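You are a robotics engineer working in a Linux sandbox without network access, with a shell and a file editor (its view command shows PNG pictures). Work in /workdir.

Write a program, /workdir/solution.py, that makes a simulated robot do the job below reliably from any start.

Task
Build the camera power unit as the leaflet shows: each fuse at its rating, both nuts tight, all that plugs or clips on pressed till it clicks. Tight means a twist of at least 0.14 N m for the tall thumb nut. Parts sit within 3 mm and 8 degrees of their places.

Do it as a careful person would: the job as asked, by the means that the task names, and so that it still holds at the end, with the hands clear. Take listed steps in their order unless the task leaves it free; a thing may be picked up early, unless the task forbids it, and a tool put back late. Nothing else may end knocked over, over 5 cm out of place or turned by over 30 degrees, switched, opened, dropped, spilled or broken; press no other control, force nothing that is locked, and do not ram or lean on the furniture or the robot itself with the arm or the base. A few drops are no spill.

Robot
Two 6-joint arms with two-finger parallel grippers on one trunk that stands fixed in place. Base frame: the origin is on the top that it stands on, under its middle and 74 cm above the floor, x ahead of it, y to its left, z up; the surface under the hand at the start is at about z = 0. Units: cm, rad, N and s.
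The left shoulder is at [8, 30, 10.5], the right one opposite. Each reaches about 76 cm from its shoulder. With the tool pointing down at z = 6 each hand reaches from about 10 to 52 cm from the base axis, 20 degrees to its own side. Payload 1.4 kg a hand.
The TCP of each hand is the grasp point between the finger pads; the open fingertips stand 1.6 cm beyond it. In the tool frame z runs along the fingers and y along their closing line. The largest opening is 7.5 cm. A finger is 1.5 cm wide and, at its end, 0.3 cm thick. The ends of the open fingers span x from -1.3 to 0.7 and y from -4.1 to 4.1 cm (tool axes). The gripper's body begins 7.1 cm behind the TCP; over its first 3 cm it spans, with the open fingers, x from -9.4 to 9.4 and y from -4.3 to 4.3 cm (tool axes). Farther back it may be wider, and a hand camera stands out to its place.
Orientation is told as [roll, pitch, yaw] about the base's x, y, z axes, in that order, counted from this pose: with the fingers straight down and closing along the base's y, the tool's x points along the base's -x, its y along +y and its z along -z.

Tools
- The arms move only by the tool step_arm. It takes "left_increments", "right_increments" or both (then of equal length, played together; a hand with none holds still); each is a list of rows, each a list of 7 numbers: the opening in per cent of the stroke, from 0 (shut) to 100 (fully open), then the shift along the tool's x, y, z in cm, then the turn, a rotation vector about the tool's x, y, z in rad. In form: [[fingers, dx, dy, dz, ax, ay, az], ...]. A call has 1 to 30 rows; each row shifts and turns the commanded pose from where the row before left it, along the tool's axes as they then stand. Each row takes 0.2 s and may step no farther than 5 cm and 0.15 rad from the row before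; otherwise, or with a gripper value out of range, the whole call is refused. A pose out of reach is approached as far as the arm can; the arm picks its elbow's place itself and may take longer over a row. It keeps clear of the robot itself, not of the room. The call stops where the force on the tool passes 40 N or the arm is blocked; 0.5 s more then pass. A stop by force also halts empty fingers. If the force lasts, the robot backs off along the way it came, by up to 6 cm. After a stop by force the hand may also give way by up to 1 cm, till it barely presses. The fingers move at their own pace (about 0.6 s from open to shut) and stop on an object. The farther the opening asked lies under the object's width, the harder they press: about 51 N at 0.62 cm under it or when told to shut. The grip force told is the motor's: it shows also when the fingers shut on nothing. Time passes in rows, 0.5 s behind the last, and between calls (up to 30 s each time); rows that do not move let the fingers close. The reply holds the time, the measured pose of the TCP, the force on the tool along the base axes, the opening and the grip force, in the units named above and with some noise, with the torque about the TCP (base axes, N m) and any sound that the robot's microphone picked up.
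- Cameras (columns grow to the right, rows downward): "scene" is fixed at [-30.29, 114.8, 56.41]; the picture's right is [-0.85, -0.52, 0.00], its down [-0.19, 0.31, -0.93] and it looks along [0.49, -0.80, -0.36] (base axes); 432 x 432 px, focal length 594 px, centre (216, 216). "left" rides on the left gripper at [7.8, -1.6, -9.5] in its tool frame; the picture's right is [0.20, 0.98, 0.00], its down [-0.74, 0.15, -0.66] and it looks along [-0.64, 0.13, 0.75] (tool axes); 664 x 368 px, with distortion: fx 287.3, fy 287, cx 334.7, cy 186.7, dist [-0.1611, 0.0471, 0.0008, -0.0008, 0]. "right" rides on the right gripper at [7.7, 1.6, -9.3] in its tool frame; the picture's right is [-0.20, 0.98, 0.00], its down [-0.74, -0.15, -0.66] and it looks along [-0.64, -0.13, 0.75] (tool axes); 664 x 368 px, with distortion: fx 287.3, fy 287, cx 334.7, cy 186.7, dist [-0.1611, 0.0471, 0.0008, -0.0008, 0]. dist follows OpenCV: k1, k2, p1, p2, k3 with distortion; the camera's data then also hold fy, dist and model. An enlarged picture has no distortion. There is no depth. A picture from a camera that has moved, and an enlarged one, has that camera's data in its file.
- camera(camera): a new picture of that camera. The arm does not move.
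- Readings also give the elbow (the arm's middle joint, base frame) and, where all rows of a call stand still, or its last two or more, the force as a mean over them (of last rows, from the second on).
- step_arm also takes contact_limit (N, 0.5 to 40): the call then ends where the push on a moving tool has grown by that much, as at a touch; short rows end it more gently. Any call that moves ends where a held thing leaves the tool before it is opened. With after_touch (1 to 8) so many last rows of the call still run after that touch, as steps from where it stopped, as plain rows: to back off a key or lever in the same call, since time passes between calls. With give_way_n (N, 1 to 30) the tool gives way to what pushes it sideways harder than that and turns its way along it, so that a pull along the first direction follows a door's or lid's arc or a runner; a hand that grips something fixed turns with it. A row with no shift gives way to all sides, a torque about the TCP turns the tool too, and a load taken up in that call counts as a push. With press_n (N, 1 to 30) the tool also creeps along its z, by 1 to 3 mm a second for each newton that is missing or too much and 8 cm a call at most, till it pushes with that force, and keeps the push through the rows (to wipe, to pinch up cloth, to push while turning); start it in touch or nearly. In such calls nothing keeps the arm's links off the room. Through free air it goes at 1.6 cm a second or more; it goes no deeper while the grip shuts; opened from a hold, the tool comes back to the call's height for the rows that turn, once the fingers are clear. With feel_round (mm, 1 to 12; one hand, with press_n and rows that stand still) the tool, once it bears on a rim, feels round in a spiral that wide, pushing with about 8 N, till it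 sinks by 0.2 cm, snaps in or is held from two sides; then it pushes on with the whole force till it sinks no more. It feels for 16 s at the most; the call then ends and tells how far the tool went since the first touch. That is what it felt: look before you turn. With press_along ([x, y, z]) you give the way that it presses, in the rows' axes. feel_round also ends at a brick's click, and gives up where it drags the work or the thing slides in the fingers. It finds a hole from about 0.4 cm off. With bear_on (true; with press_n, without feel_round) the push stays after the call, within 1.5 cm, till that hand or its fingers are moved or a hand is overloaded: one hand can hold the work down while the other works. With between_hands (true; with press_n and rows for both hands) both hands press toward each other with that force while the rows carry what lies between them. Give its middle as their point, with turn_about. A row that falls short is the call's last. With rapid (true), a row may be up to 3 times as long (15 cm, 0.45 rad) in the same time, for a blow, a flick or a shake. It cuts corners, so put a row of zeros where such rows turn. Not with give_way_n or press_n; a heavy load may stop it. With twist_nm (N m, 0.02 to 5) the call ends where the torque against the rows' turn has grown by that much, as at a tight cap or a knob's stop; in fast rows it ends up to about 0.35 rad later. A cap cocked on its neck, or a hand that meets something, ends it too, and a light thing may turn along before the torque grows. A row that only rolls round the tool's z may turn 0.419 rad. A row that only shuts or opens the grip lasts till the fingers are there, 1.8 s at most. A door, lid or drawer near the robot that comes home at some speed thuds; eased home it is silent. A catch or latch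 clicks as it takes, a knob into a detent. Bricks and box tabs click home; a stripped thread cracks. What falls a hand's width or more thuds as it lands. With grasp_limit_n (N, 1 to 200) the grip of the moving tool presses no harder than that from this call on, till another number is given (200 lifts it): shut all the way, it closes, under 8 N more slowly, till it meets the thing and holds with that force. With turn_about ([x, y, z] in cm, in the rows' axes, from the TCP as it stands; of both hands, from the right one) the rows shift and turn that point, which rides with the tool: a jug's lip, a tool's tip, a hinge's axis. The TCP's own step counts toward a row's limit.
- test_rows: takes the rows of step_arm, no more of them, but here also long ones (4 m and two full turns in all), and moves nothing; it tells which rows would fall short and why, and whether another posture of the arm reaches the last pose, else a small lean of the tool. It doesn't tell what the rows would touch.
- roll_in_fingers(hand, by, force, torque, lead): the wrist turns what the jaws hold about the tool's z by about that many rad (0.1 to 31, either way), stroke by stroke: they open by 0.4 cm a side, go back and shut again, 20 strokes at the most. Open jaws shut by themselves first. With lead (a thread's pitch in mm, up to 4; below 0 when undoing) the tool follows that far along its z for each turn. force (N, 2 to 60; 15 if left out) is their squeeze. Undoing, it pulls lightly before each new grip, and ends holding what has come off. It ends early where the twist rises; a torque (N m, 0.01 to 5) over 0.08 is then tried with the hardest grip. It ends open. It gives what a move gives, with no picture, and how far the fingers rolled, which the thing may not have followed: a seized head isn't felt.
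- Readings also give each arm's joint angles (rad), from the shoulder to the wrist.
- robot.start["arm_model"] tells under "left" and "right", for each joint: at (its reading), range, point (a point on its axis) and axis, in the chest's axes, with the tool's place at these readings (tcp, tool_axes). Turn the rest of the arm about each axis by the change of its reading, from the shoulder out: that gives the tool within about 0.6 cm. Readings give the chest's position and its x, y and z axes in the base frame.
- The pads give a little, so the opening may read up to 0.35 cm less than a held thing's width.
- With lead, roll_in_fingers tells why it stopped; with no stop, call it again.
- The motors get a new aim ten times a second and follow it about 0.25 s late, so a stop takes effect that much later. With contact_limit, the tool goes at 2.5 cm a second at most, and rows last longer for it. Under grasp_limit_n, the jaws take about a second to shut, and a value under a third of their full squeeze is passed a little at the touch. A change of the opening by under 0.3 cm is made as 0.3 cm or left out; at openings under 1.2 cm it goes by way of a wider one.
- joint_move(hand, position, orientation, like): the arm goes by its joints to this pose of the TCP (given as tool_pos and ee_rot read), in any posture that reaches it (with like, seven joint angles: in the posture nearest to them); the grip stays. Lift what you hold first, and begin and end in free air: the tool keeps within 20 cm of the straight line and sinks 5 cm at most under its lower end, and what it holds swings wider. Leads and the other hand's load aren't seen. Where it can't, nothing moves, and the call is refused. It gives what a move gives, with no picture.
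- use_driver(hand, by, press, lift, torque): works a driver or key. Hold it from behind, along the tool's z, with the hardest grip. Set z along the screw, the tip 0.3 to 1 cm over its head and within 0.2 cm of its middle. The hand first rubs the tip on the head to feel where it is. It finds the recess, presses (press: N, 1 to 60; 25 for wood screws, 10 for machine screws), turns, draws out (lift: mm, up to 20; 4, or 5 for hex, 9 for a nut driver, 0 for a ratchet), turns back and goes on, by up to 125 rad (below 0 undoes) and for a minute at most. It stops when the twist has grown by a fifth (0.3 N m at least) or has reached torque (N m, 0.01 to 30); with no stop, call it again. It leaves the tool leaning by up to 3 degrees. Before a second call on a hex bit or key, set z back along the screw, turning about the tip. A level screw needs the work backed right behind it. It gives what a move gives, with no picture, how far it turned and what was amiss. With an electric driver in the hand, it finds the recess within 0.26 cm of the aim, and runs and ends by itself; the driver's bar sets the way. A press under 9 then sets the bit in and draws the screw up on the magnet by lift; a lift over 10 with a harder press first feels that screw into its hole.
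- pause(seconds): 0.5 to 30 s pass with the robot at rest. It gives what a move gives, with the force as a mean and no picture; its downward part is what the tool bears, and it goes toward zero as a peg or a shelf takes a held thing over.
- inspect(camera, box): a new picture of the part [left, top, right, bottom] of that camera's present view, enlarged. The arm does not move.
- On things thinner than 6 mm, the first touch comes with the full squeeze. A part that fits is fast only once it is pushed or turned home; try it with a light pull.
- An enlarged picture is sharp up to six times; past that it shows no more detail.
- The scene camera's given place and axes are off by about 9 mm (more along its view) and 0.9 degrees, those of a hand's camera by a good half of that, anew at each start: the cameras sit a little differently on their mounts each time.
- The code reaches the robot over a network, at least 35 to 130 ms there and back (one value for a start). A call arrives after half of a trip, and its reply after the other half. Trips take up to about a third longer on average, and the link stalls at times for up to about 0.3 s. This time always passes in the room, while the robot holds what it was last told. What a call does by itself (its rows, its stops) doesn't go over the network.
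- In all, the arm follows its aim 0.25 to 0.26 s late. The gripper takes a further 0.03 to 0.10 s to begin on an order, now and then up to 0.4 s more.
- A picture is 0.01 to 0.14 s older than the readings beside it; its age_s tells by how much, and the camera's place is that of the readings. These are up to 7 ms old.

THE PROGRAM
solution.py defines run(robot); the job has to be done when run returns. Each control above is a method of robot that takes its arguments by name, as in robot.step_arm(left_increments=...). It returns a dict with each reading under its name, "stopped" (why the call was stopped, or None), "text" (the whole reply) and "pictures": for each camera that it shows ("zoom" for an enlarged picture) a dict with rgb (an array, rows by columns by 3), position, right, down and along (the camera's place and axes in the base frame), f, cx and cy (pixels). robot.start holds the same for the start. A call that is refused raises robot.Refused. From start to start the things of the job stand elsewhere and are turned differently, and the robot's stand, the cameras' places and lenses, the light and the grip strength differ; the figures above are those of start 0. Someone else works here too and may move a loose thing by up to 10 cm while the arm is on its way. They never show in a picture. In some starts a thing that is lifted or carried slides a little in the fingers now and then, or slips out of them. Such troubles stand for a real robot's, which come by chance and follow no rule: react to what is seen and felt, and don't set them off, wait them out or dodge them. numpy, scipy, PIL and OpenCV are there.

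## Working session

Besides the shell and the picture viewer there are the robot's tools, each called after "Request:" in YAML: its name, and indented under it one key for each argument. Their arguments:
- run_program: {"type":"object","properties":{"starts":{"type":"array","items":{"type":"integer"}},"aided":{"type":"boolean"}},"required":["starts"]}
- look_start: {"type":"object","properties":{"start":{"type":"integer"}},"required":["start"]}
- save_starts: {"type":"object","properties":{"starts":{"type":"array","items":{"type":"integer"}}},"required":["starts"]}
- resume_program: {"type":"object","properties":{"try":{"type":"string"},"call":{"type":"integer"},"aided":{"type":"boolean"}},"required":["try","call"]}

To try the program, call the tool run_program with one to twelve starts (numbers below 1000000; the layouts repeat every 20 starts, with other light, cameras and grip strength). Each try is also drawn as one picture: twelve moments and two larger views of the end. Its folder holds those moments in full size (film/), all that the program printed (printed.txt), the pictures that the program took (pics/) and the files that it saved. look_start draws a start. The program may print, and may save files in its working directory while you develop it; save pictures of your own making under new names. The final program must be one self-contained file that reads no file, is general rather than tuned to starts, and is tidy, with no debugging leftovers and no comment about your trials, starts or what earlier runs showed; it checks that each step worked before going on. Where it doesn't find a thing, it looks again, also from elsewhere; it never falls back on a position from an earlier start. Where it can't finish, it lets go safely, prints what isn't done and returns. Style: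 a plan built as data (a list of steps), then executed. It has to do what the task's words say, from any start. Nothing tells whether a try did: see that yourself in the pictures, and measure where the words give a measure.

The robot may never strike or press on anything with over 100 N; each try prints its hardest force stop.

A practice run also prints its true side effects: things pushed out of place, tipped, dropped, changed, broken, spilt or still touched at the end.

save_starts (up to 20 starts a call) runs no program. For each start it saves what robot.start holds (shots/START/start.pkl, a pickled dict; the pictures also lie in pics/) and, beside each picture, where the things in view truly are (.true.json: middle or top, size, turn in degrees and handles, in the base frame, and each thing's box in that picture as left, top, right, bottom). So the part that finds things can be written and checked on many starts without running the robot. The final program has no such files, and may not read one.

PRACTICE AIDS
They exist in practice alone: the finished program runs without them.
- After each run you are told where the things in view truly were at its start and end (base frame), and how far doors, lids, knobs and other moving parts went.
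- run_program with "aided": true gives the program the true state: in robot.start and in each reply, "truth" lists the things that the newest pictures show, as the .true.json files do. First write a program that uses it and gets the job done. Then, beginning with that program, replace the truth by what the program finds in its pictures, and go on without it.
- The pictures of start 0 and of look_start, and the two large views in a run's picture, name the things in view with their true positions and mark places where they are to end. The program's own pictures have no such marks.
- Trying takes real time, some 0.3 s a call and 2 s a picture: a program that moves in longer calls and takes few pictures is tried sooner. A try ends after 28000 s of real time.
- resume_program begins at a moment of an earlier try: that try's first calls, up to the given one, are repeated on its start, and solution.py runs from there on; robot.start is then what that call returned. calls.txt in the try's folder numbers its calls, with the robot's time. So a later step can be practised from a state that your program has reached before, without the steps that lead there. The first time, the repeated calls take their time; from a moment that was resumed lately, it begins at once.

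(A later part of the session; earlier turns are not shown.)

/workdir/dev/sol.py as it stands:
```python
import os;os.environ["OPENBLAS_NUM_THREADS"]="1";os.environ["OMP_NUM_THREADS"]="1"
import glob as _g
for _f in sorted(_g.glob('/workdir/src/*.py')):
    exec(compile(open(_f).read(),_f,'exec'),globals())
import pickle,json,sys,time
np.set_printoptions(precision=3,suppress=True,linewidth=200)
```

```bash
cd /workdir; cat dev/t_full.py dev/t_run.py dev/t_ins.py dev/x_ins.py dev/win.sh; ls runs/028* | head -30
```

```text
exec_=None
NAMES={'supply module':MODULE,'standby block battery':BATTERY,'purple blade fuse':FUSES[3],'red blade fuse':FUSES[10],'grey blade fuse':FUSES[2],'orange blade fuse':FUSES[5],
 'terminal block':TERMINAL,'fuse guard':GUARD,'plug-in relay':RELAY,'round buzzer':BUZZER,'tamper contact':TAMPER,'tall thumb nut':NUT,'battery clip':CLIP}
class Spy:
    def __init__(s,robot):
        s.r=robot;s.start=robot.start;s.Refused=robot.Refused;s.things=[];s.now=[];s.n=0;s.add(robot.start)
    def add(s,reply):
        if reply.get('truth'): s.now=reply['truth']
        for t in reply.get('truth') or []:
            c=np.array(t.get('centre',t.get('top',[0,0,0])))
            s.things=[u for u in s.things if u['name']!=t['name'] or (t['name'] in('terminal block','tall thumb nut') and norm(np.array(u['centre'])-c)>0.5)]+[t]
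    def __getattr__(s,name):
        def call(**k):
            r=getattr(s.r,name)(**k);s.n+=1;s.add(r);return r
        return call
def to_bench(w):
    off=np.mean([nudged(a.linkage.foot,a.linkage.errors[:6])@inv(a.foot) for a in w.arms],0)[:3,3]
    return np.array([min((-26.5,-31.5,-36.5),key=lambda x:abs(x-off[0])),min((2,-3,-8),key=lambda x:abs(x-off[1])),0])
_keep=keep
def keep(view,part,at,tag):
    w=ROBOT[0];T=[t for t in w.robot.now if NAMES.get(t['name']) is part.kind]
    if T:
        e=[apply(at,part.body.middle)-np.array(t['centre'])-to_bench(w) for t in T];k=np.argmin(np.linalg.norm(e,axis=1))
        if norm(e[k])>0.3: note('   OFF',tag,e[k],'tilt',T[k].get('tilt'))
    _keep(view,part,at,tag);KEPT[-1]['rgb']=cv2.imencode('.jpg',KEPT[-1]['rgb'],[1,88])[1]
_note=note
def note(*a):
    if a[0]=='survey': EXTRA.setdefault('survey',[pack(v,'survey') for v in a[2]]);a=a[:2]
    _note(*a)
EXTRA={}
def run(robot):
    spy=Spy(robot);w=Worker(spy);ROBOT.append(w);w.limit=time.time()+1500;summary=[]
    try:
        w.get_bearings();w.take_stock();EXTRA.update(stock=[p.at for p in w.scene.parts],truth=list(spy.things),off=to_bench(w))
        for p in w.scene.parts:
            e=[norm(p.middle-np.array(t['centre'])-to_bench(w)) for t in spy.things if NAMES.get(t['name']) is p.kind and p.at is not None]
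            if min(e,default=9)>0.8: note('STOCK wrong',p.name,None if p.at is None else p.middle);summary.append('stock:'+p.name)
        plan=make_plan(w.read_ratings())
        for i,step in enumerate(plan):
            if i in SKIP: continue
            part=w.scene.loose(step.part);note('=====',step.part,'call',spy.n);w.limit=time.time()+LIMIT;t=time.time()
            try: w.bring(part,shift(step.seat));note('OK',step.part,part.misses,round(time.time()-t));summary+=[f'{step.part}*{part.misses}']*(part.misses>0)
            except Exception as e:
                note('FAILED',step.part,e if isinstance(e,(Trouble,TimeoutError)) else traceback.format_exc()[-700:]);part.seated=True;w.recover()
                if any(a.load for a in w.arms) or time.time()-T0>TOTAL: break
        w.withdraw();note('DONE',*summary,'cpu',round(time.process_time()),'MB',__import__('resource').getrusage(0).ru_maxrss>>10)
    except Exception: note('FAILED',traceback.format_exc()[-700:])
    finally: dump(w,EXTRA)
_loc=Worker.locate
def locate(self,part,*a):
    if time.time()>self.limit: raise TimeoutError('limit')
    _loc(self,part,*a)
Worker.locate=locate
_screw=Worker.screw_down
Worker.screw_down=lambda s,part,seat: _screw(s,part,seat) if SCREW(s) else None
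import pickle,time,traceback
np.set_printoptions(precision=2,suppress=True,linewidth=200)
SAY=print;LOG=open('log.txt','w')
def print(*a,**k): note('PRINT',*a)
T0=time.time();ROBOT=[]
def note(*things):
    t=max(a.reply['time_s'] for a in ROBOT[0].arms) if ROBOT else 0
    line=' '.join(map(str,(f'[{t:4.0f} {time.time()-T0:4.0f}]',*things))).replace('np.float64','')
    LOG.write(re.sub(r'  +',' ',line)+'\n');LOG.flush()
    if things[0] in('DONE','FAILED'): SAY(line)
def pack(v,tag):
    d={k:x for k,x in v.__dict__.items() if k not in('arm','own','found','rgb','valid','oddities')}
    d.update(side=v.arm.side,tag=tag,rgb=np.clip(v.rgb*0.8,0,255).astype('u1'),valid=np.packbits(v.valid),gap=getattr(v,'gap',v.arm.gap),hand=v.own[0][1] if v.own else None,others=[at for _,at in v.own[1:]])
    return d
def keep(view,part,at,tag):
    d=pack(view,tag);d.update(name=part.name,part_at=at,time=max(a.reply['time_s'] for a in ROBOT[0].arms));KEPT.append(d)
def dump(w,extra={}):
    pickle.dump(dict(V=KEPT,**extra,parts=[(p.name,p.at) for p in w.scene.parts],
        link={a.side:a.linkage.__dict__ for a in w.arms}),open('views.pkl','wb'))
# insertion experiment
REC=[]
def pos(arm): return step_between(arm.load.goal,arm.tool@arm.load.at)
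def truth_off(w,arm):
    part=arm.load.part;T=[t for t in w.robot.now if NAMES.get(t['name']) is part.kind]
    g=apply(arm.load.goal,part.body.middle)
    return min((np.array(t['centre'])+to_bench(w)-g for t in T),key=norm,default=np.full(3,9.))
_insert=Worker.insert
def insert(w,arm,fastening):
    hold=arm.load;kind=hold.part.kind
    if fastening=='click' and not getattr(hold.part,'tested',0):
        hold.part.tested=1
        def aim(off,level,force): return arm.aim_for(shift(off+level*Z)@hold.goal@inv(hold.at),force)
        def see(): w.take_bearing(arm);return pos(arm)[:3]
        def wiggle(axis,c,level):
            p=[]
            for s in(1,-1):
                arm.follow([aim(c+0.8*s*axis,level,1.5)]*2,0.6);p.append(pos(arm)[:3])
            return p
        for k in range(N_TRIALS):
            r=(0,0.3,0.15,0.3,0.2)[k%5];a=RNG.uniform(0,6.283);c=r*np.array([math.cos(a),math.sin(a),0]);var=(k+VAR0)%4
            w.line_up(arm,c);d=dict(kind=hold.part.name,c=c,var=var,up=pos(arm)[:3],tool=arm.tool,sight=unit(arm.camera[:3,3]-hold.goal[:3,3]),q=arm.q,strength=arm.strength())
            lv=kind.entry-0.1
            arm.follow([aim(c,lv,0),aim(c,lv,0),aim(c,lv,2.5)]);d['land']=see();d['tland']=truth_off(w,arm)
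            lv=min(lv,d['land'][2]-0.1)
            if var<3:
                R,F=((0.5,1.5),(0.9,1.5),(0.9,4))[var];A=np.arange(20)*math.pi/4
                arm.follow([aim(c+(0.2+(R-0.2)*i/19)*np.array([math.cos(x),math.sin(x),0]),lv,F) for i,x in enumerate(A)]+[aim(c,lv,max(F,2.5))]*2)
                d['stir']=see();d['wx']=wiggle(X,c,min(lv,d['stir'][2]-0.1))
            else:
                d['wx']=wiggle(X,c,lv);d['wy']=wiggle(Y,c,lv);arm.follow([aim(c,lv,2.5)]*2);d['stir']=see()
            d['tend']=truth_off(w,arm)
            note('TRIAL',k,var,c[:2],d['up'],d['land'],d['stir'],np.ravel(d['wx']));REC.append(d);pickle.dump(REC,open('rec.pkl','wb'))
            arm.follow([aim(0*c,kind.entry+0.9,0)],0.5)
            if w.height(arm)<kind.entry: note('stuck');break
    _insert(w,arm,fastening)
Worker.insert=insert
RNG=np.random.default_rng();VAR0=RNG.integers(4);N_TRIALS=10
SKIP=set(range(17))-{int(RNG.integers(6,10)),int(RNG.integers(11,15))};LIMIT=800;TOTAL=1500
from sol import *
def f(v): return ' '.join(f'{int(round(100*x)):3d}' for x in v)
for st in sys.argv[2:]:
    try: R=pickle.load(open(f'/workdir/runs/028_start{st}/rec.pkl','rb'))
    except: continue
    R=[d for d in R if ('fuse' in d['kind'])==(sys.argv[1]=='f')]
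    if R: print(st,R[0]['kind'],'toolz',R[0]['tool'][:3,2].round(2),'sight',R[0]['sight'].round(2),'str',round(R[0]['strength']))
    for d in R: print(f" v{d['var']} c",f(d['c'][:2]),'|up',f(d['up'][:2]-d['c'][:2]),'|L',f(d['land']),'|S',f(d['stir']),'|w',f(d['wx'][0][:1]-d['wx'][1][:1]),'|T',f(d['tend']/10))
#!/bin/bash
# win.sh RUN START t0 t1 [grep -v pattern]
sed -E 's/^\[ *([0-9]+) +([0-9]+)\]/\1/' /workdir/runs/$1_start$2/log.txt | awk -v a=$3 -v b=$4 '$1>=a && $1<=b' | grep -v "${5:-anchor\|suspect\|in hand}" | sed -E 's/\(([-0-9.]+)\)/\1/g; s/-0\.([] ])/0\1/g; s/0\.([] ])/0\1/g; s/([^0-9])0\.([0-9])/\1.\2/g; s/ \]/]/g' | cut -c1-${W:-125}
runs/028_start222:
calls.txt
film
film.png
log.txt
pics
printed.txt
rec.pkl
solution.py
views.pkl

runs/028_start232:
calls.txt
film
film.png
log.txt
pics
printed.txt
rec.pkl
solution.py
views.pkl

runs/028_start243:
calls.txt
film
film.png
log.txt
pics
printed.txt
rec.pkl
```

```bash
cd /workdir/dev; python3 x_ins.py t 222 243 251 254 232 245 246 247; python3 x_ins.py f 222 243 251 254 | head -50
```

```text
222 terminal block toolz [ 0.52  0.02 -0.85] sight [-0.84 -0.11  0.54] str 36
 v1 c   0   0 |up   2   4 |L  -7  -1  49 |S  -2  -6  15 |w  24 |T   0   0   1
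 v2 c  13  27 |up   3   0 |L   4  30  81 |S   1  33  82 |w  61 |T  -1   2   7
 v3 c -10 -11 |up  -3   4 |L -12  -6  63 |S  -6   2  16 |w  29 |T   0   0   1
 v0 c  27  13 |up  -2   5 |L  16  10  81 |S  -6   4  16 |w  23 |T   0   0   1
 v1 c   6  19 |up  -2  -6 |L   0  22  82 |S  -6   2  20 |w  21 |T   0   0   1
 v2 c   0   0 |up  -6   1 |L -11   3  47 |S  -5  -3  15 |w  25 |T   0   0   1
 v3 c -15 -26 |up   0  -4 |L -22 -17  77 |S  -8   4  18 |w  33 |T   0   0   1
 v0 c  -6 -14 |up  -4   4 |L  -8   0  23 |S  -5  -3  16 |w  26 |T   0   0   1
 v1 c -29  -6 |up  -1   5 |L -36  -5  84 |S -10  -1  31 |w  27 |T  -1   0   1
 v2 c  -4 -20 |up  -4  -2 |L -11  -5  62 |S  -8   0  15 |w  24 |T   0   0   1
243 terminal block toolz [ 0.52 -0.01 -0.85] sight [-0.9   0.09  0.43] str 28
 v2 c   0   0 |up  -6  -3 |L  -6  -3  43 |S  -2   3  13 |w  28 |T   0   0   1
 v3 c  30  -4 |up   4   3 |L  33  -3  80 |S  51   5  83 |w  60 |T   6   1   8
 v0 c  14   6 |up   5  -2 |L  18   8  81 |S  23  12  81 |w  81 |T   1   1   7
 v1 c -17  25 |up   3   2 |L -15  29  82 |S  -3  61  83 |w  63 |T  -1   4   8
 v2 c   2 -20 |up   5  -3 |L   1 -10  71 |S  -6   1   3 |w  20 |T   0   0   0
251 terminal block toolz [ 0.5  -0.01 -0.86] sight [-0.91  0.15  0.39] str 27
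 v3 c   0   0 |up   2  -1 |L   4  -5  13 |S   9  -5  11 |w  35 |T   0   0   1
 v0 c -23  19 |up  -7 -16 |L  -8  -3  15 |S  -1   2  14 |w  35 |T   0   0   1
 v1 c  12   9 |up   0   1 |L   8  14  73 |S  -5   1  14 |w  32 |T   0   0   1
 v2 c  -5  29 |up   1   1 |L  -3  33  83 |S  -1  34  83 |w  41 |T   3   3   8
 v3 c  14 -14 |up   3   2 |L  15  -8  84 |S  26   1  83 |w  36 |T   4   0   8
 v0 c   0   0 |up  -3  -4 |L -12  -1  15 |S  -8   4  15 |w  33 |T   0   0   1
 v1 c  28  11 |up  10  -6 |L  36   5  84 |S  39  17  84 |w  49 |T   5   1   8
 v2 c -11 -10 |up  -6  -2 |L -14   0  17 |S  -9   4  17 |w  36 |T   0   0   1
 v3 c -16  25 |up   1   0 |L -15  27  85 |S -15   0  19 |w  90 |T   0   0   1
 v0 c   9 -18 |up   4   2 |L   9 -20  84 |S   7 -20  83 |w  64 |T  -1  -1   7
254 terminal block toolz [ 0.28  0.   -0.96] sight [-0.69  0.11  0.72] str 34
 v3 c   0   0 |up   3  -5 |L  -1  -4  60 |S  -2  -3  21 |w  38 |T   0   0   1
 v0 c -30  -4 |up   2  -1 |L -32 -13  81 |S  -5  -3  21 |w  33 |T   0   0   1
 v1 c  -3 -15 |up  -6  -2 |L   7 -22  80 |S  -2  -3  14 |w  36 |T   0   0   1
 v2 c  29   8 |up   2   3 |L  27   4  79 |S  27   2  80 |w  56 |T   3   0   7
 v3 c -20   2 |up   3  -1 |L  -5   1  55 |S  -2  -3  15 |w  36 |T   0   0   1
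 v0 c   0   0 |up  -6  -4 |L  22  -1  78 |S  36  -1  80 |w  94 |T   0  -1   6
 v1 c   8 -29 |up   1   5 |L   7 -32  80 |S   0  -3  19 |w  32 |T   0   0   1
 v2 c -12  -9 |up  -3   3 |L  -5  -3  42 |S   2  -1  12 |w  36 |T   0   0   1
 v3 c  13 -27 |up   1   6 |L  11 -24  79 |S   7  -8  63 |w  96 |T   1  -1   6
 v0 c -12  16 |up  -2  -5 |L  -3  -4  58 |S  -1  -1  12 |w  33 |T   0   0   1
222 5 A fuse toolz [ 0.   -0.1  -0.99] sight [-0.12  0.61  0.78] str 56
 v1 c   0   0 |up   3   4 |L   0   9  57 |S   1  10  47 |w -26 |T   0   0   5
 v2 c  -7  29 |up  14 -58 |L  13 -22  54 |S  12 -21  54 |w -26 |T  -1   3   6
 v3 c -14  -6 |up  33  20 |L   1  18  58 |S   1  19  48 |w -26 |T   0  -1   6
 v0 c -27  13 |up  54 -23 |L  24  -8  57 |S  24  -7  55 |w -32 |T  -3   1   7
 v1 c  18   9 |up -38 -14 |L -23   0  56 |S  -1   2  47 |w -25 |T   0   1   6
 v2 c   0   0 |up   0  -6 |L   0   4  58 |S   0   5  43 |w -25 |T   0   0   5
 v3 c  16 -25 |up -25  51 |L -21  36  55 |S -21  61  55 |w -32 |T   2  -5   7
 v0 c   7 -13 |up -23  31 |L   0  17  53 |S   0  17  47 |w -26 |T   0  -1   6
 v1 c -19 -24 |up  32  45 |L  20  36  55 |S  14  44  54 |w -33 |T  -2  -4   7
 v2 c -20  -3 |up  43   4 |L  20   4  54 |S  21   4  54 |w -34 |T  -3   0   7
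243 3 A fuse toolz [ 0.8  -0.03 -0.6 ] sight [-0.99 -0.07  0.14] str 18
 v2 c   0   0 |up  -4   5 |L  -6   1  72 |S  -3  -3  55 |w -24 |T   1   0   5
 v3 c -30   5 |up  64  -9 |L 101 -55 -53 |S  62 -19 -55 |w -39 |T  -7   2  -6
 v0 c  15  -3 |up -31   5 |L -14   3  78 |S -18   4  65 |w -26 |T   1  -1   6
 v1 c  -7 -29 |up   9  56 |L   5  32  67 |S  90 -47 -53 |w -26 |T  -8   1  -6
 v2 c  13  15 |up -21 -34 |L -19  -9  77 |S -20  -8  60 |w -26 |T   2   1   5
 v3 c   0   0 |up  -7   8 |L   5   0  67 |S -12  -3  68 |w -43 |T   1   0   7
 v0 c  21 -22 |up -44  44 |L -29  27  65 |S -24  14  64 |w -78 |T   0   1   6
 v1 c  -4 -14 |up   5  27 |L   5  14  65 |S   2   7  61 |w -26 |T  -1  -1   6
 v2 c  29  -7 |up -55  12 |L -18   8  62 |S  -9   5  53 |w -27 |T   0  -1   5
 v3 c  17 -10 |up -37  18 |L -12  12  66 |S -10  10  58 |w -26 |T   0  -1   6
251 2 A fuse toolz [ 0.01  0.35 -0.94] sight [-0.16 -0.78  0.61] str 29
 v3 c   0   0 |up  -1   0 |L  -2  -4  58 |S  -1  -4  53 |w -28 |T   0   0   5
 v0 c  29   7 |up -63 -10 |L -36  -2  67 |S -36  -1  67 |w -30 |T   5  -5   1
 v1 c  11 -10 |up -22  21 |L -10  19  59 |S  -6  14  59 |w -27 |T   1  -2   6
 v2 c   7 -29 |up -12  57 |L  -4  39  60 |S  -4  38  59 |w -29 |T   1  -5   6
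 v3 c -13  15 |up  26 -27 |L  -2 -13  57 |S  -2 -13  53 |w -30 |T   0   0   6
 v0 c   0   0 |up  -6   3 |L  -6   5  57 |S  -6   5  57 |w -28 |T   0  -2   6
 v1 c -18 -24 |up  27  44 |L   9  22  59 |S   7  21  57 |w -27 |T  -1  -3   6
 v2 c  -6  14 |up  -2 -32 |L  -3 -10  56 |S  -1  -9  47 |w -28 |T   0   0   5
254 10 A fuse toolz [ 0.02 -0.12 -0.99] sight [-0.15  0.65  0.74] str 48
 v3 c   0   0 |up  -5   2 |L  -1  -1  51 |S  -1   1  49 |w -22 |T   0   1   6
 v0 c  25 -16 |up -57  34 |L -31  13  60 |S -31  13  60 |w -22 |T   3   0   7
 v1 c   9  12 |up -16 -29 |L -10 -14  55 |S  -8 -16  55 |w -31 |T   0   2   6
 v2 c  -6  29 |up   1 -59 |L   5 -29  56 |S   5 -28  55 |w -34 |T  -1   3   6
 v3 c  11 -17 |up -25  33 |L  -2  17  59 |S  -2  16  49 |w -22 |T   0  -1   5
 v0 c   0   0 |up  -5   0 |L   4  -5  54 |S   4  -6  54 |w -21 |T  -1   1   6
 v1 c  28 -11 |up -61  17 |L -34  18  59 |S -34  18  59 |w -26 |T   3  -1   7
 v2 c  10 -11 |up -19  18 |L  -2   3  58 |S  -3   6  45 |w -22 |T   0   0   5
```

```bash
cd /workdir/dev; for s in 222 243 251 254; do echo "== $s"; W=150 ./win.sh 028 $s 0 9999 'anchor\|suspect\|TRIAL\|line up\|survey\|in hand\|said\|fingers\|bear \|ENV' | head -60; done
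```

```text
== 222
3 chassis left [-1.67 3.44 0] .47 [ .75 -1.04 -1.17 .05 .08 .02]
8 chassis right [-.85 .76 0] .5 [-.13 -.35 .49 .01 .04 .04]
104 stock fuse guard 1.48 [ -7.04 -31.01 1.16]
104 stock battery 1.37 [ 9. -19.96 3.56]
104 stock relay 1.17 [ -.94 -18.49 2.98]
104 stock terminal block 1.81 [12.37 -3.76 1.49]
104 stock terminal block 1.49 [-11.8 10.04 1.1]
104 stock terminal block 1.37 [-16.84 13.7 .62]
104 stock terminal block 1.53 [-14.28 5.59 .63]
104 stock thumb nut 1.36 [12.4 6.49 1.75]
104 stock thumb nut 1.29 [ 6.52 17. 2.83]
104 stock supply module 1.25 [ 7.05 24.77 2.29]
104 stock tamper contact .8 [ 6.36 -24.68 1.32]
104 stock buzzer 1.65 [ 2.21 -30.43 1.85]
104 stock 3 A fuse 1.7 [-4.22 22.92 1.21]
104 stock 10 A fuse 1.1 [-.5 32.03 1.94]
104 stock 5 A fuse 1.21 [-.52 27.47 1.94]
104 stock battery clip .83 [ 14.39 -31.86 1.99]
104 stock 2 A fuse 1.52 [ .28 16.08 1.26]
104 vacated supply module [ 7.05 24.77 2.29]
136 examine supply module [1.53, 1.03, .99] [1.8, 1.18, 1.05] .63 1.33
136 OFF examine [ .38 -.18 -.45] tilt 0
145 examine tamper contact [2.09, 1.85, 1.68] [1.53, 1.44] 1.53 .48
145 OFF examine [ .05 .23 -.28] tilt 90
152 examine 10 A fuse [1.71, 1.43, 1.41] [1.82, 1.23, .98] .59 .0
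157 examine battery clip [1.52, 1.14, .97] [1.92, 1.41, 1.21] .51 .0
157 STOCK wrong fuse guard [ -7.04 -31.01 1.16]
163 ratings [.83 .91 .82 .55 .42 .47 .46 .9 .93 .82 .73 .52 .74 .85 .92 .55] .16147065162658691
163 ===== 5 A fuse call 75
165 examine 5 A fuse [1.66, 1.37, 1.16] [1.79, 1.22, .87] .58 .0
165 plan 5 A fuse (1.94, [('l', True, .74, .72)])
171 sight 5 A fuse .64 315 [-.06 -.03 0] [-.05 .07 -.02]
175 at part [-.08 -.08 .13 0 0 0] [.4, .0, 2.2]
176 gripped .48 .52 51.7
342 stands at [0 .05 .48 0 0 0] miss .01 sight [-.12 .65 .75] rest .5
344 pushed 9 0 [ 0 -.06 .44] [ 0 0 0] [-.9, 2.5, 8.8]
345 pushed 16 0 [ 0 -.07 .41] [ .01 0 0] [-1.6, 2.5, 15.2]
346 pushed 22 0 [-.01 -.04 -.09] [ .01 0 -.01] [.5, 1.2, 21.2]
349 sight 5 A fuse .5 388 [.05 .07 .02] [0 .01 .01]
349 left at [-.06 .01 -.02 -.01 0 0] seated True
349 FAILED 5 A fuse limit
349 ===== terminal block call 242
352 examine terminal block [1.75, 1.33, 1.23] [1.53, 1.03, .96] .57 .76
352 plan terminal block (11.46, [('r', False, .51, .51), ('r', False, .02, .93), ('r', True, 1.0, .02)])
352 with handover 7.1 2
376 sight terminal block .57 675 [ .02 .01 -.01] [0 -.01 0]
380 at part [-.12 .03 .04 0 0 0] [8.1, 9.1, 3.9]
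381 gripped 1.54 1.64 51.8
394 sight terminal block .42 625 [ 0 -.03 .01] [0 -.01 .02]
400 at part [-.04 .03 .08 0 0 0] over
401 gripped .0 1.64 39.9
403 PRINT terminal block: the grip missed it
420 sight terminal block .55 684 [-.02 0 -.02] [ 0 -.01 -.01]
420 left at [ .03 .02 .03 -.01 -.01 0] seated False
429 examine terminal block [1.86, 1.43, 1.43] [1.78, 1.26, 1.16] .52 .98
429 plan terminal block (11.1, [('r', False, .62, .62), ('r', False, .02, .93), ('r', True, 1.0, .02)])
429 with handover 6.89 2
452 sight terminal block .57 720 [ .03 -.01 0] [0 -.01 0]
456 at part [ .1 -.06 .19 0 0 0] [1.6, -.2, 2.4]
457 gripped 1.54 1.64 52.1
== 243
3 chassis left [ 8.3 -6.84 0] .5 [-1.32 -.15 1.44 -.08 -.04 .07]
8 chassis right [ 5.09 -4.97 0] .45 [ .53 .63 -.82 .01 .03 0]
99 stock fuse guard 1.44 [ 5.87 -35.84 1.66]
99 stock battery 1.44 [ 9.05 -20.02 3.57]
99 stock relay 1.22 [ -.94 -18.51 3.]
99 stock terminal block 1.62 [ 1.86 23.91 1.57]
99 stock terminal block 1.54 [12.06 5.82 1.48]
99 stock terminal block 1.57 [-18. 14.8 .57]
99 stock terminal block 1.54 [-23.2 15.92 .65]
99 stock thumb nut 1.43 [ 5.14 17.91 1.77]
99 stock thumb nut 1.21 [12.47 17.01 2.86]
99 stock supply module .9 [16.96 28.65 2.11]
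99 stock tamper contact 1.55 [ -6.82 -42.02 .59]
99 stock buzzer 1.59 [ 5.66 -29.99 1.91]
99 stock 3 A fuse 1.51 [-10.17 21.01 1.17]
99 stock 10 A fuse .98 [ .92 38.83 .2]
99 stock 5 A fuse 1.75 [-8.75 26.95 1.15]
99 stock battery clip 1.08 [ 12.46 -27.59 2.11]
99 stock 2 A fuse .88 [-.47 18.58 1.92]
131 examine supply module [1.29, .73, .7] [1.4, .96, .62, .53] .44 1.34
131 OFF examine [ .25 -.01 -.27] tilt 7
134 examine 10 A fuse [1.7, 1.22, 1.2] [1.53, .97, .9] .56 .0
142 examine battery clip [1.49, 1.06, .95] [1.78, .92, .68] .86 .0
148 examine 2 A fuse [1.1, 1.03, .97] [1.5, 1.09, .79] .41 .0
151 ratings [.85 .93 .84 .57 .46 .5 .49 .93 .93 .84 .75 .54 .76 .86 .94 .57] .16570806503295898
151 ===== 3 A fuse call 72
153 examine 3 A fuse [2.12, 1.61, 1.51] [1.96, 1.35, 1.17] .61 .0
153 OFF examine [ .01 .28 -.62] tilt 88
153 plan 3 A fuse (4.39, [('l', True, .99, -.12)])
162 sight 3 A fuse .48 508 [ .03 .02 -.18] [-.06 .02 -.01]
167 at part [-.1 .02 .15 0 0 0] [-.8, -.1, 1.6]
168 gripped 1.78 1.87 55.3
337 stands at [-.11 .07 .58 0 .02 0] miss .08 sight [-.98 -.03 .18] rest .5
339 pushed 9 0 [ .1 -.07 .54] [0 -.01 0] [-1.0, -2.1, 11.0]
341 pushed 16 0 [ .1 -.07 .53] [0 -.01 0] [-2.4, -.2, 12.9]
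342 pushed 18 0 [ .1 -.06 .53] [0 -.01 0] [-1.7, -2.2, 18.5]
345 pushed 18 .05 [ .14 -.02 .19] [ 0 -.01 .01] [2.5, -4.0, 14.5]
350 sight 3 A fuse .53 303 [-.09 .05 .05] [0 .03 0]
350 left at [-.02 -.04 .06 .02 -.02 .01] seated True
350 FAILED 3 A fuse limit
351 ===== terminal block call 241
354 examine terminal block [2.01, 1.57, 1.52] [1.84, 1.28, 1.07] .77 1.17
354 plan terminal block (9.98, [('l', False, .62, .62), ('l', False, 1.0, .02), ('l', True, 1.0, .02)])
354 with handover 6.3 2
373 sight terminal block .55 631 [ 0 -.01 0] [ 0 0 0]
377 at part [-.02 .03 .15 0 0 0] [1.0, -.7, 1.1]
378 gripped 1.51 1.64 55.1
392 sight terminal block .38 821 [-.08 0 .02] [ 0 -.01 -.01]
398 at part [-.03 -.12 .07 .01 -.01 0] over
399 gripped 1.54 1.64 54.8
488 stuck
493 OFF hand [ .38 -.06 .06] tilt 4
495 OFF hand [ .42 -.01 .13] tilt 4
497 OFF hand [.38 .04 .03] tilt 1
497 stands at [-.44 -.17 .22 0 .03 .01] miss .24 sight [-.9 .1 .43] rest .15
498 pushed 9 0 [-.07 .01 .04] [0 .02 .01] [.8, 1.3, -.8]
500 pushed 16 0 [-.05 .01 .05] [0 .01 .01] [-.2, -.9, 6.3]
501 pushed 22 0 [-.06 .03 .05] [0 .01 .01] [1.2, .4, 13.2]
502 pushed 26 0 [-.05 .02 .05] [0 .01 .02] [1.2, 1.4, 16.9]
503 pushed 30 0 [-.05 .02 .05] [-.01 .01 .02] [.6, -.9, 19.8]
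== 251
3 chassis left [ .79 -5.27 0] .47 [ .33 -.68 -.17 -.02 0 -.02]
8 chassis right [ 1.05 -3.47 0] .52 [-.65 -.79 1.13 -.01 -.03 .09]
99 stock fuse guard 1.99 [ -8.28 -36.25 1.54]
99 stock battery 1.21 [ 8.91 -20.02 3.38]
99 stock relay 1.27 [ -4.64 -19.17 2.01]
99 stock terminal block 1.58 [-10.65 25.26 1.49]
99 stock terminal block 1.51 [12.26 10.63 1.52]
99 stock terminal block 1.5 [-17. 18.4 .54]
99 stock terminal block 1.42 [-18.27 10.26 .61]
99 stock thumb nut 1.63 [ 6.52 17.02 2.8]
99 stock thumb nut 1.46 [12.56 16.97 2.79]
99 stock supply module 1.53 [ 4.72 26.13 2.25]
99 stock tamper contact 1.69 [ 4.03 -32.89 1.48]
99 stock buzzer 1.78 [ 2.59 -39.15 .98]
99 stock 3 A fuse 1.62 [-2.67 29.5 1.18]
99 stock 10 A fuse .77 [-1.98 37.15 .41]
99 stock 5 A fuse 1.66 [-2.42 31.82 1.24]
99 stock battery clip 1.08 [ 15.65 -29.89 1.91]
99 stock 2 A fuse 1.39 [ .46 15.86 1.2]
132 examine 10 A fuse [.87, .85, .84] [1.1, 1.07, 1.02] .03 .0
132 OFF examine [-.4 .28 -.38] tilt 141
137 vacated supply module [ 4.72 26.13 2.25]
137 examine 10 A fuse [1.47, 1.35, 1.21] [1.12, 1.09, .8, .56] .03 .0
137 OFF examine [-.07 .5 -.79] tilt 141
142 examine 10 A fuse [1.97, 1.97, 1.54] [1.22, 1.06, .98, .72] .16 .0
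151 examine battery clip [1.59, 1.29, 1.19] [1.93, 1.34, 1.14] .58 .0
158 ratings [.84 .92 .83 .57 .45 .5 .49 .92 .94 .84 .75 .54 .76 .85 .93 .57] .1649007797241211
158 ===== 2 A fuse call 71
160 examine supply module [1.71, .97, .95] [1.79, 1.08, 1.01] .71 1.35
160 OFF examine [ .28 .08 -.42] tilt 0
162 examine 2 A fuse [1.83, 1.35, 1.24] [1.88, 1.07] .81 .0
162 OFF examine [ .23 .08 -.33] tilt 88
162 plan 2 A fuse (8.34, [('r', False, .51, .51), ('r', True, .15, .99)])
162 with handover 8.19 2
168 sight 2 A fuse .55 487 [ .09 -.03 -.08] [-.01 .03 -.01]
173 at part [-.11 0 .03 0 0 0] [.4, -.7, .9]
174 gripped 1.76 1.87 59.2
185 sight 2 A fuse .4 302 [-.02 .01 -.04] [ .01 -.01 0]
191 at part [-.06 .11 .05 0 0 0] over
192 gripped .46 .52 59.2
330 stuck
339 stands at [-.02 -.16 .51 0 .01 0] miss .04 sight [-.17 -.79 .59] rest .5
340 pushed 9 0 [.02 .15 .4] [.01 0 0] [-1.3, -1.2, 10.8]
342 pushed 16 0 [.03 .15 .29] [.01 0 .01] [2.3, 2.0, 16.5]
343 pushed 22 0 [-.24 -.06 -.2] [0 .02 .01] [1.0, .9, 21.6]
347 sight 2 A fuse .62 324 [ .12 .05 -.07] [-.02 .01 0]
347 left at [-.03 -.24 -.05 .01 -.01 .01] seated True
347 OK 2 A fuse 0 790
347 ===== terminal block call 237
355 examine terminal block [2.19, 1.69, 1.57] [1.89, 1.35, 1.16] .73 1.11
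355 plan terminal block (12.96, [('l', False, .87, .87), ('l', False, .27, .27), ('l', True, .15, .99), ('l', True, .93, .93)])
355 with handover 7.04 2
369 sight terminal block .38 752 [-.01 0 .02] [0 -.01 -.02]
374 at part [-.09 0 .08 0 0 0] [1.4, -.4, 1.7]
375 gripped 1.54 1.64 58.8
386 sight terminal block .23 861 [0 .01 -.03] [ 0 .03 -.04]
393 at part [ .02 .01 .1 0 0 0] over
394 gripped 1.57 1.64 59.1
574 stands at [-.1 .04 .17 0 .02 .01] miss .02 sight [-.92 .16 .36] rest .15
576 pushed 9 0 [-.05 .05 .13] [0 .02 0] [-.4, .4, 11.2]
== 254
3 chassis left [ 2.11 -1.51 0] .42 [ .01 -.52 .46 -.07 -.01 .04]
8 chassis right [-1.01 -1.43 0] .52 [ 1.35 .5 -.52 -.02 .02 -.02]
104 stock fuse guard 2.09 [ -5.93 -23.85 1.57]
104 stock battery 1.32 [ 9.04 -19.86 3.19]
104 stock relay .97 [11.19 -2.63 1.92]
104 stock terminal block 1.42 [13.32 9.5 1.42]
104 stock terminal block 1.48 [-10.49 17.89 1.5]
104 stock terminal block 1.29 [-15.15 5.32 .52]
104 stock terminal block 1.23 [-25.99 11.65 .53]
104 stock thumb nut 1.31 [11.23 15.13 2.04]
104 stock thumb nut 1.61 [ 6.53 17.01 2.76]
104 stock supply module .76 [10.34 27.33 1.87]
104 stock tamper contact 1.74 [ 4.19 -28.59 1.55]
104 stock buzzer 1.59 [ 7.78 -35.3 1.93]
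104 stock 3 A fuse 1.39 [-3.46 24.99 1.08]
104 stock 10 A fuse .88 [-.43 32.08 1.85]
104 stock 5 A fuse 1.21 [-.47 27.45 1.94]
104 stock battery clip .73 [ 15.05 -35.76 1.67]
104 stock 2 A fuse 1.39 [-3.36 20.99 1.14]
144 examine relay [1.61, 1.42, 1.24] [1.38, 1.22, 1.03] .35 .54
154 examine supply module [1.74, 1.32, 1.17] [1.89, 1.08, 1.02, .91] .8 1.47
154 OFF examine [ .18 -.1 -.24] tilt 0
156 examine 10 A fuse [1.4, 1.18, 1.17] [1.43, .95, .7] .47 .0
162 examine battery clip [1.21, 1.06, .94] [1.58, .97, .94] .61 .0
169 ratings [.86 .94 .85 .58 .47 .52 .52 .95 .95 .86 .76 .55 .78 .87 .94 .58] .15906649827957153
169 ===== 10 A fuse call 73
169 plan 10 A fuse (1.88, [('l', True, .67, .72)])
175 sight 10 A fuse .44 295 [-.05 .08 -.13] [-.03 .03 -.02]
180 at part [ .03 -.02 .12 0 0 0] [-.3, -.4, -.4]
181 gripped .48 .52 49.9
313 stuck
318 stands at [0 .02 .52 0 .02 0] miss .01 sight [-.16 .68 .71] rest .5
319 pushed 9 0 [0 -.03 .48] [ 0 -.01 0] [-1.1, .6, 8.8]
321 pushed 16 0 [0 -.04 .46] [ 0 -.01 0] [-2.5, -.1, 14.6]
322 pushed 22 0 [ 0 -.04 .46] [ .01 -.01 0] [-2.8, .5, 21.5]
323 pushed 26 0 [ 0 -.04 .46] [ .01 -.01 0] [-1.2, -.5, 24.6]
326 sight 10 A fuse .19 394 [ .03 -.02 .07] [-.01 0 .01]
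326 left at [ .06 .11 -.01 0 .01 0] seated True
326 OK 10 A fuse 0 768
326 ===== terminal block call 213
329 examine terminal block [1.59, 1.21, 1.15] [1.48, 1.03, .82] .66 .48
329 plan terminal block (12.25, [('l', False, .27, .99), ('l', False, .97, .97), ('l', True, .15, .99)])
329 with handover 6.59 2
341 sight terminal block .41 710 [0 0 0] [0 0 0]
345 at part [-.07 .08 -.03 0 0 0] [8.0, -1.8, 2.1]
346 gripped 1.55 1.64 50.2
357 sight terminal block .41 749 [ .07 -.01 -.13] [0 .02 .01]
363 at part [-.07 -.01 .09 0 0 0] over
364 gripped 1.52 1.64 49.6
527 stands at [ .03 0 .11 .01 .01 0] miss .01 sight [-.72 .11 .69] rest .15
529 pushed 9 0 [ .05 0 .11] [.01 .01 0] [-1.7, -3.4, 5.4]
530 pushed 16 0 [ .05 0 .08] [.01 .01 0] [-1.9, -2.2, 13.8]
532 pushed 22 0 [ .01 -.02 -.1] [.01 .01 0] [-.5, -3.2, 19.1]
536 sight terminal block .44 726 [ .02 -.02 .06] [-.01 .02 0]
536 left at [-.02 -.01 .05 0 .04 0] seated True
536 OK terminal block 0 721
541 DONE cpu 77 MB 437
```

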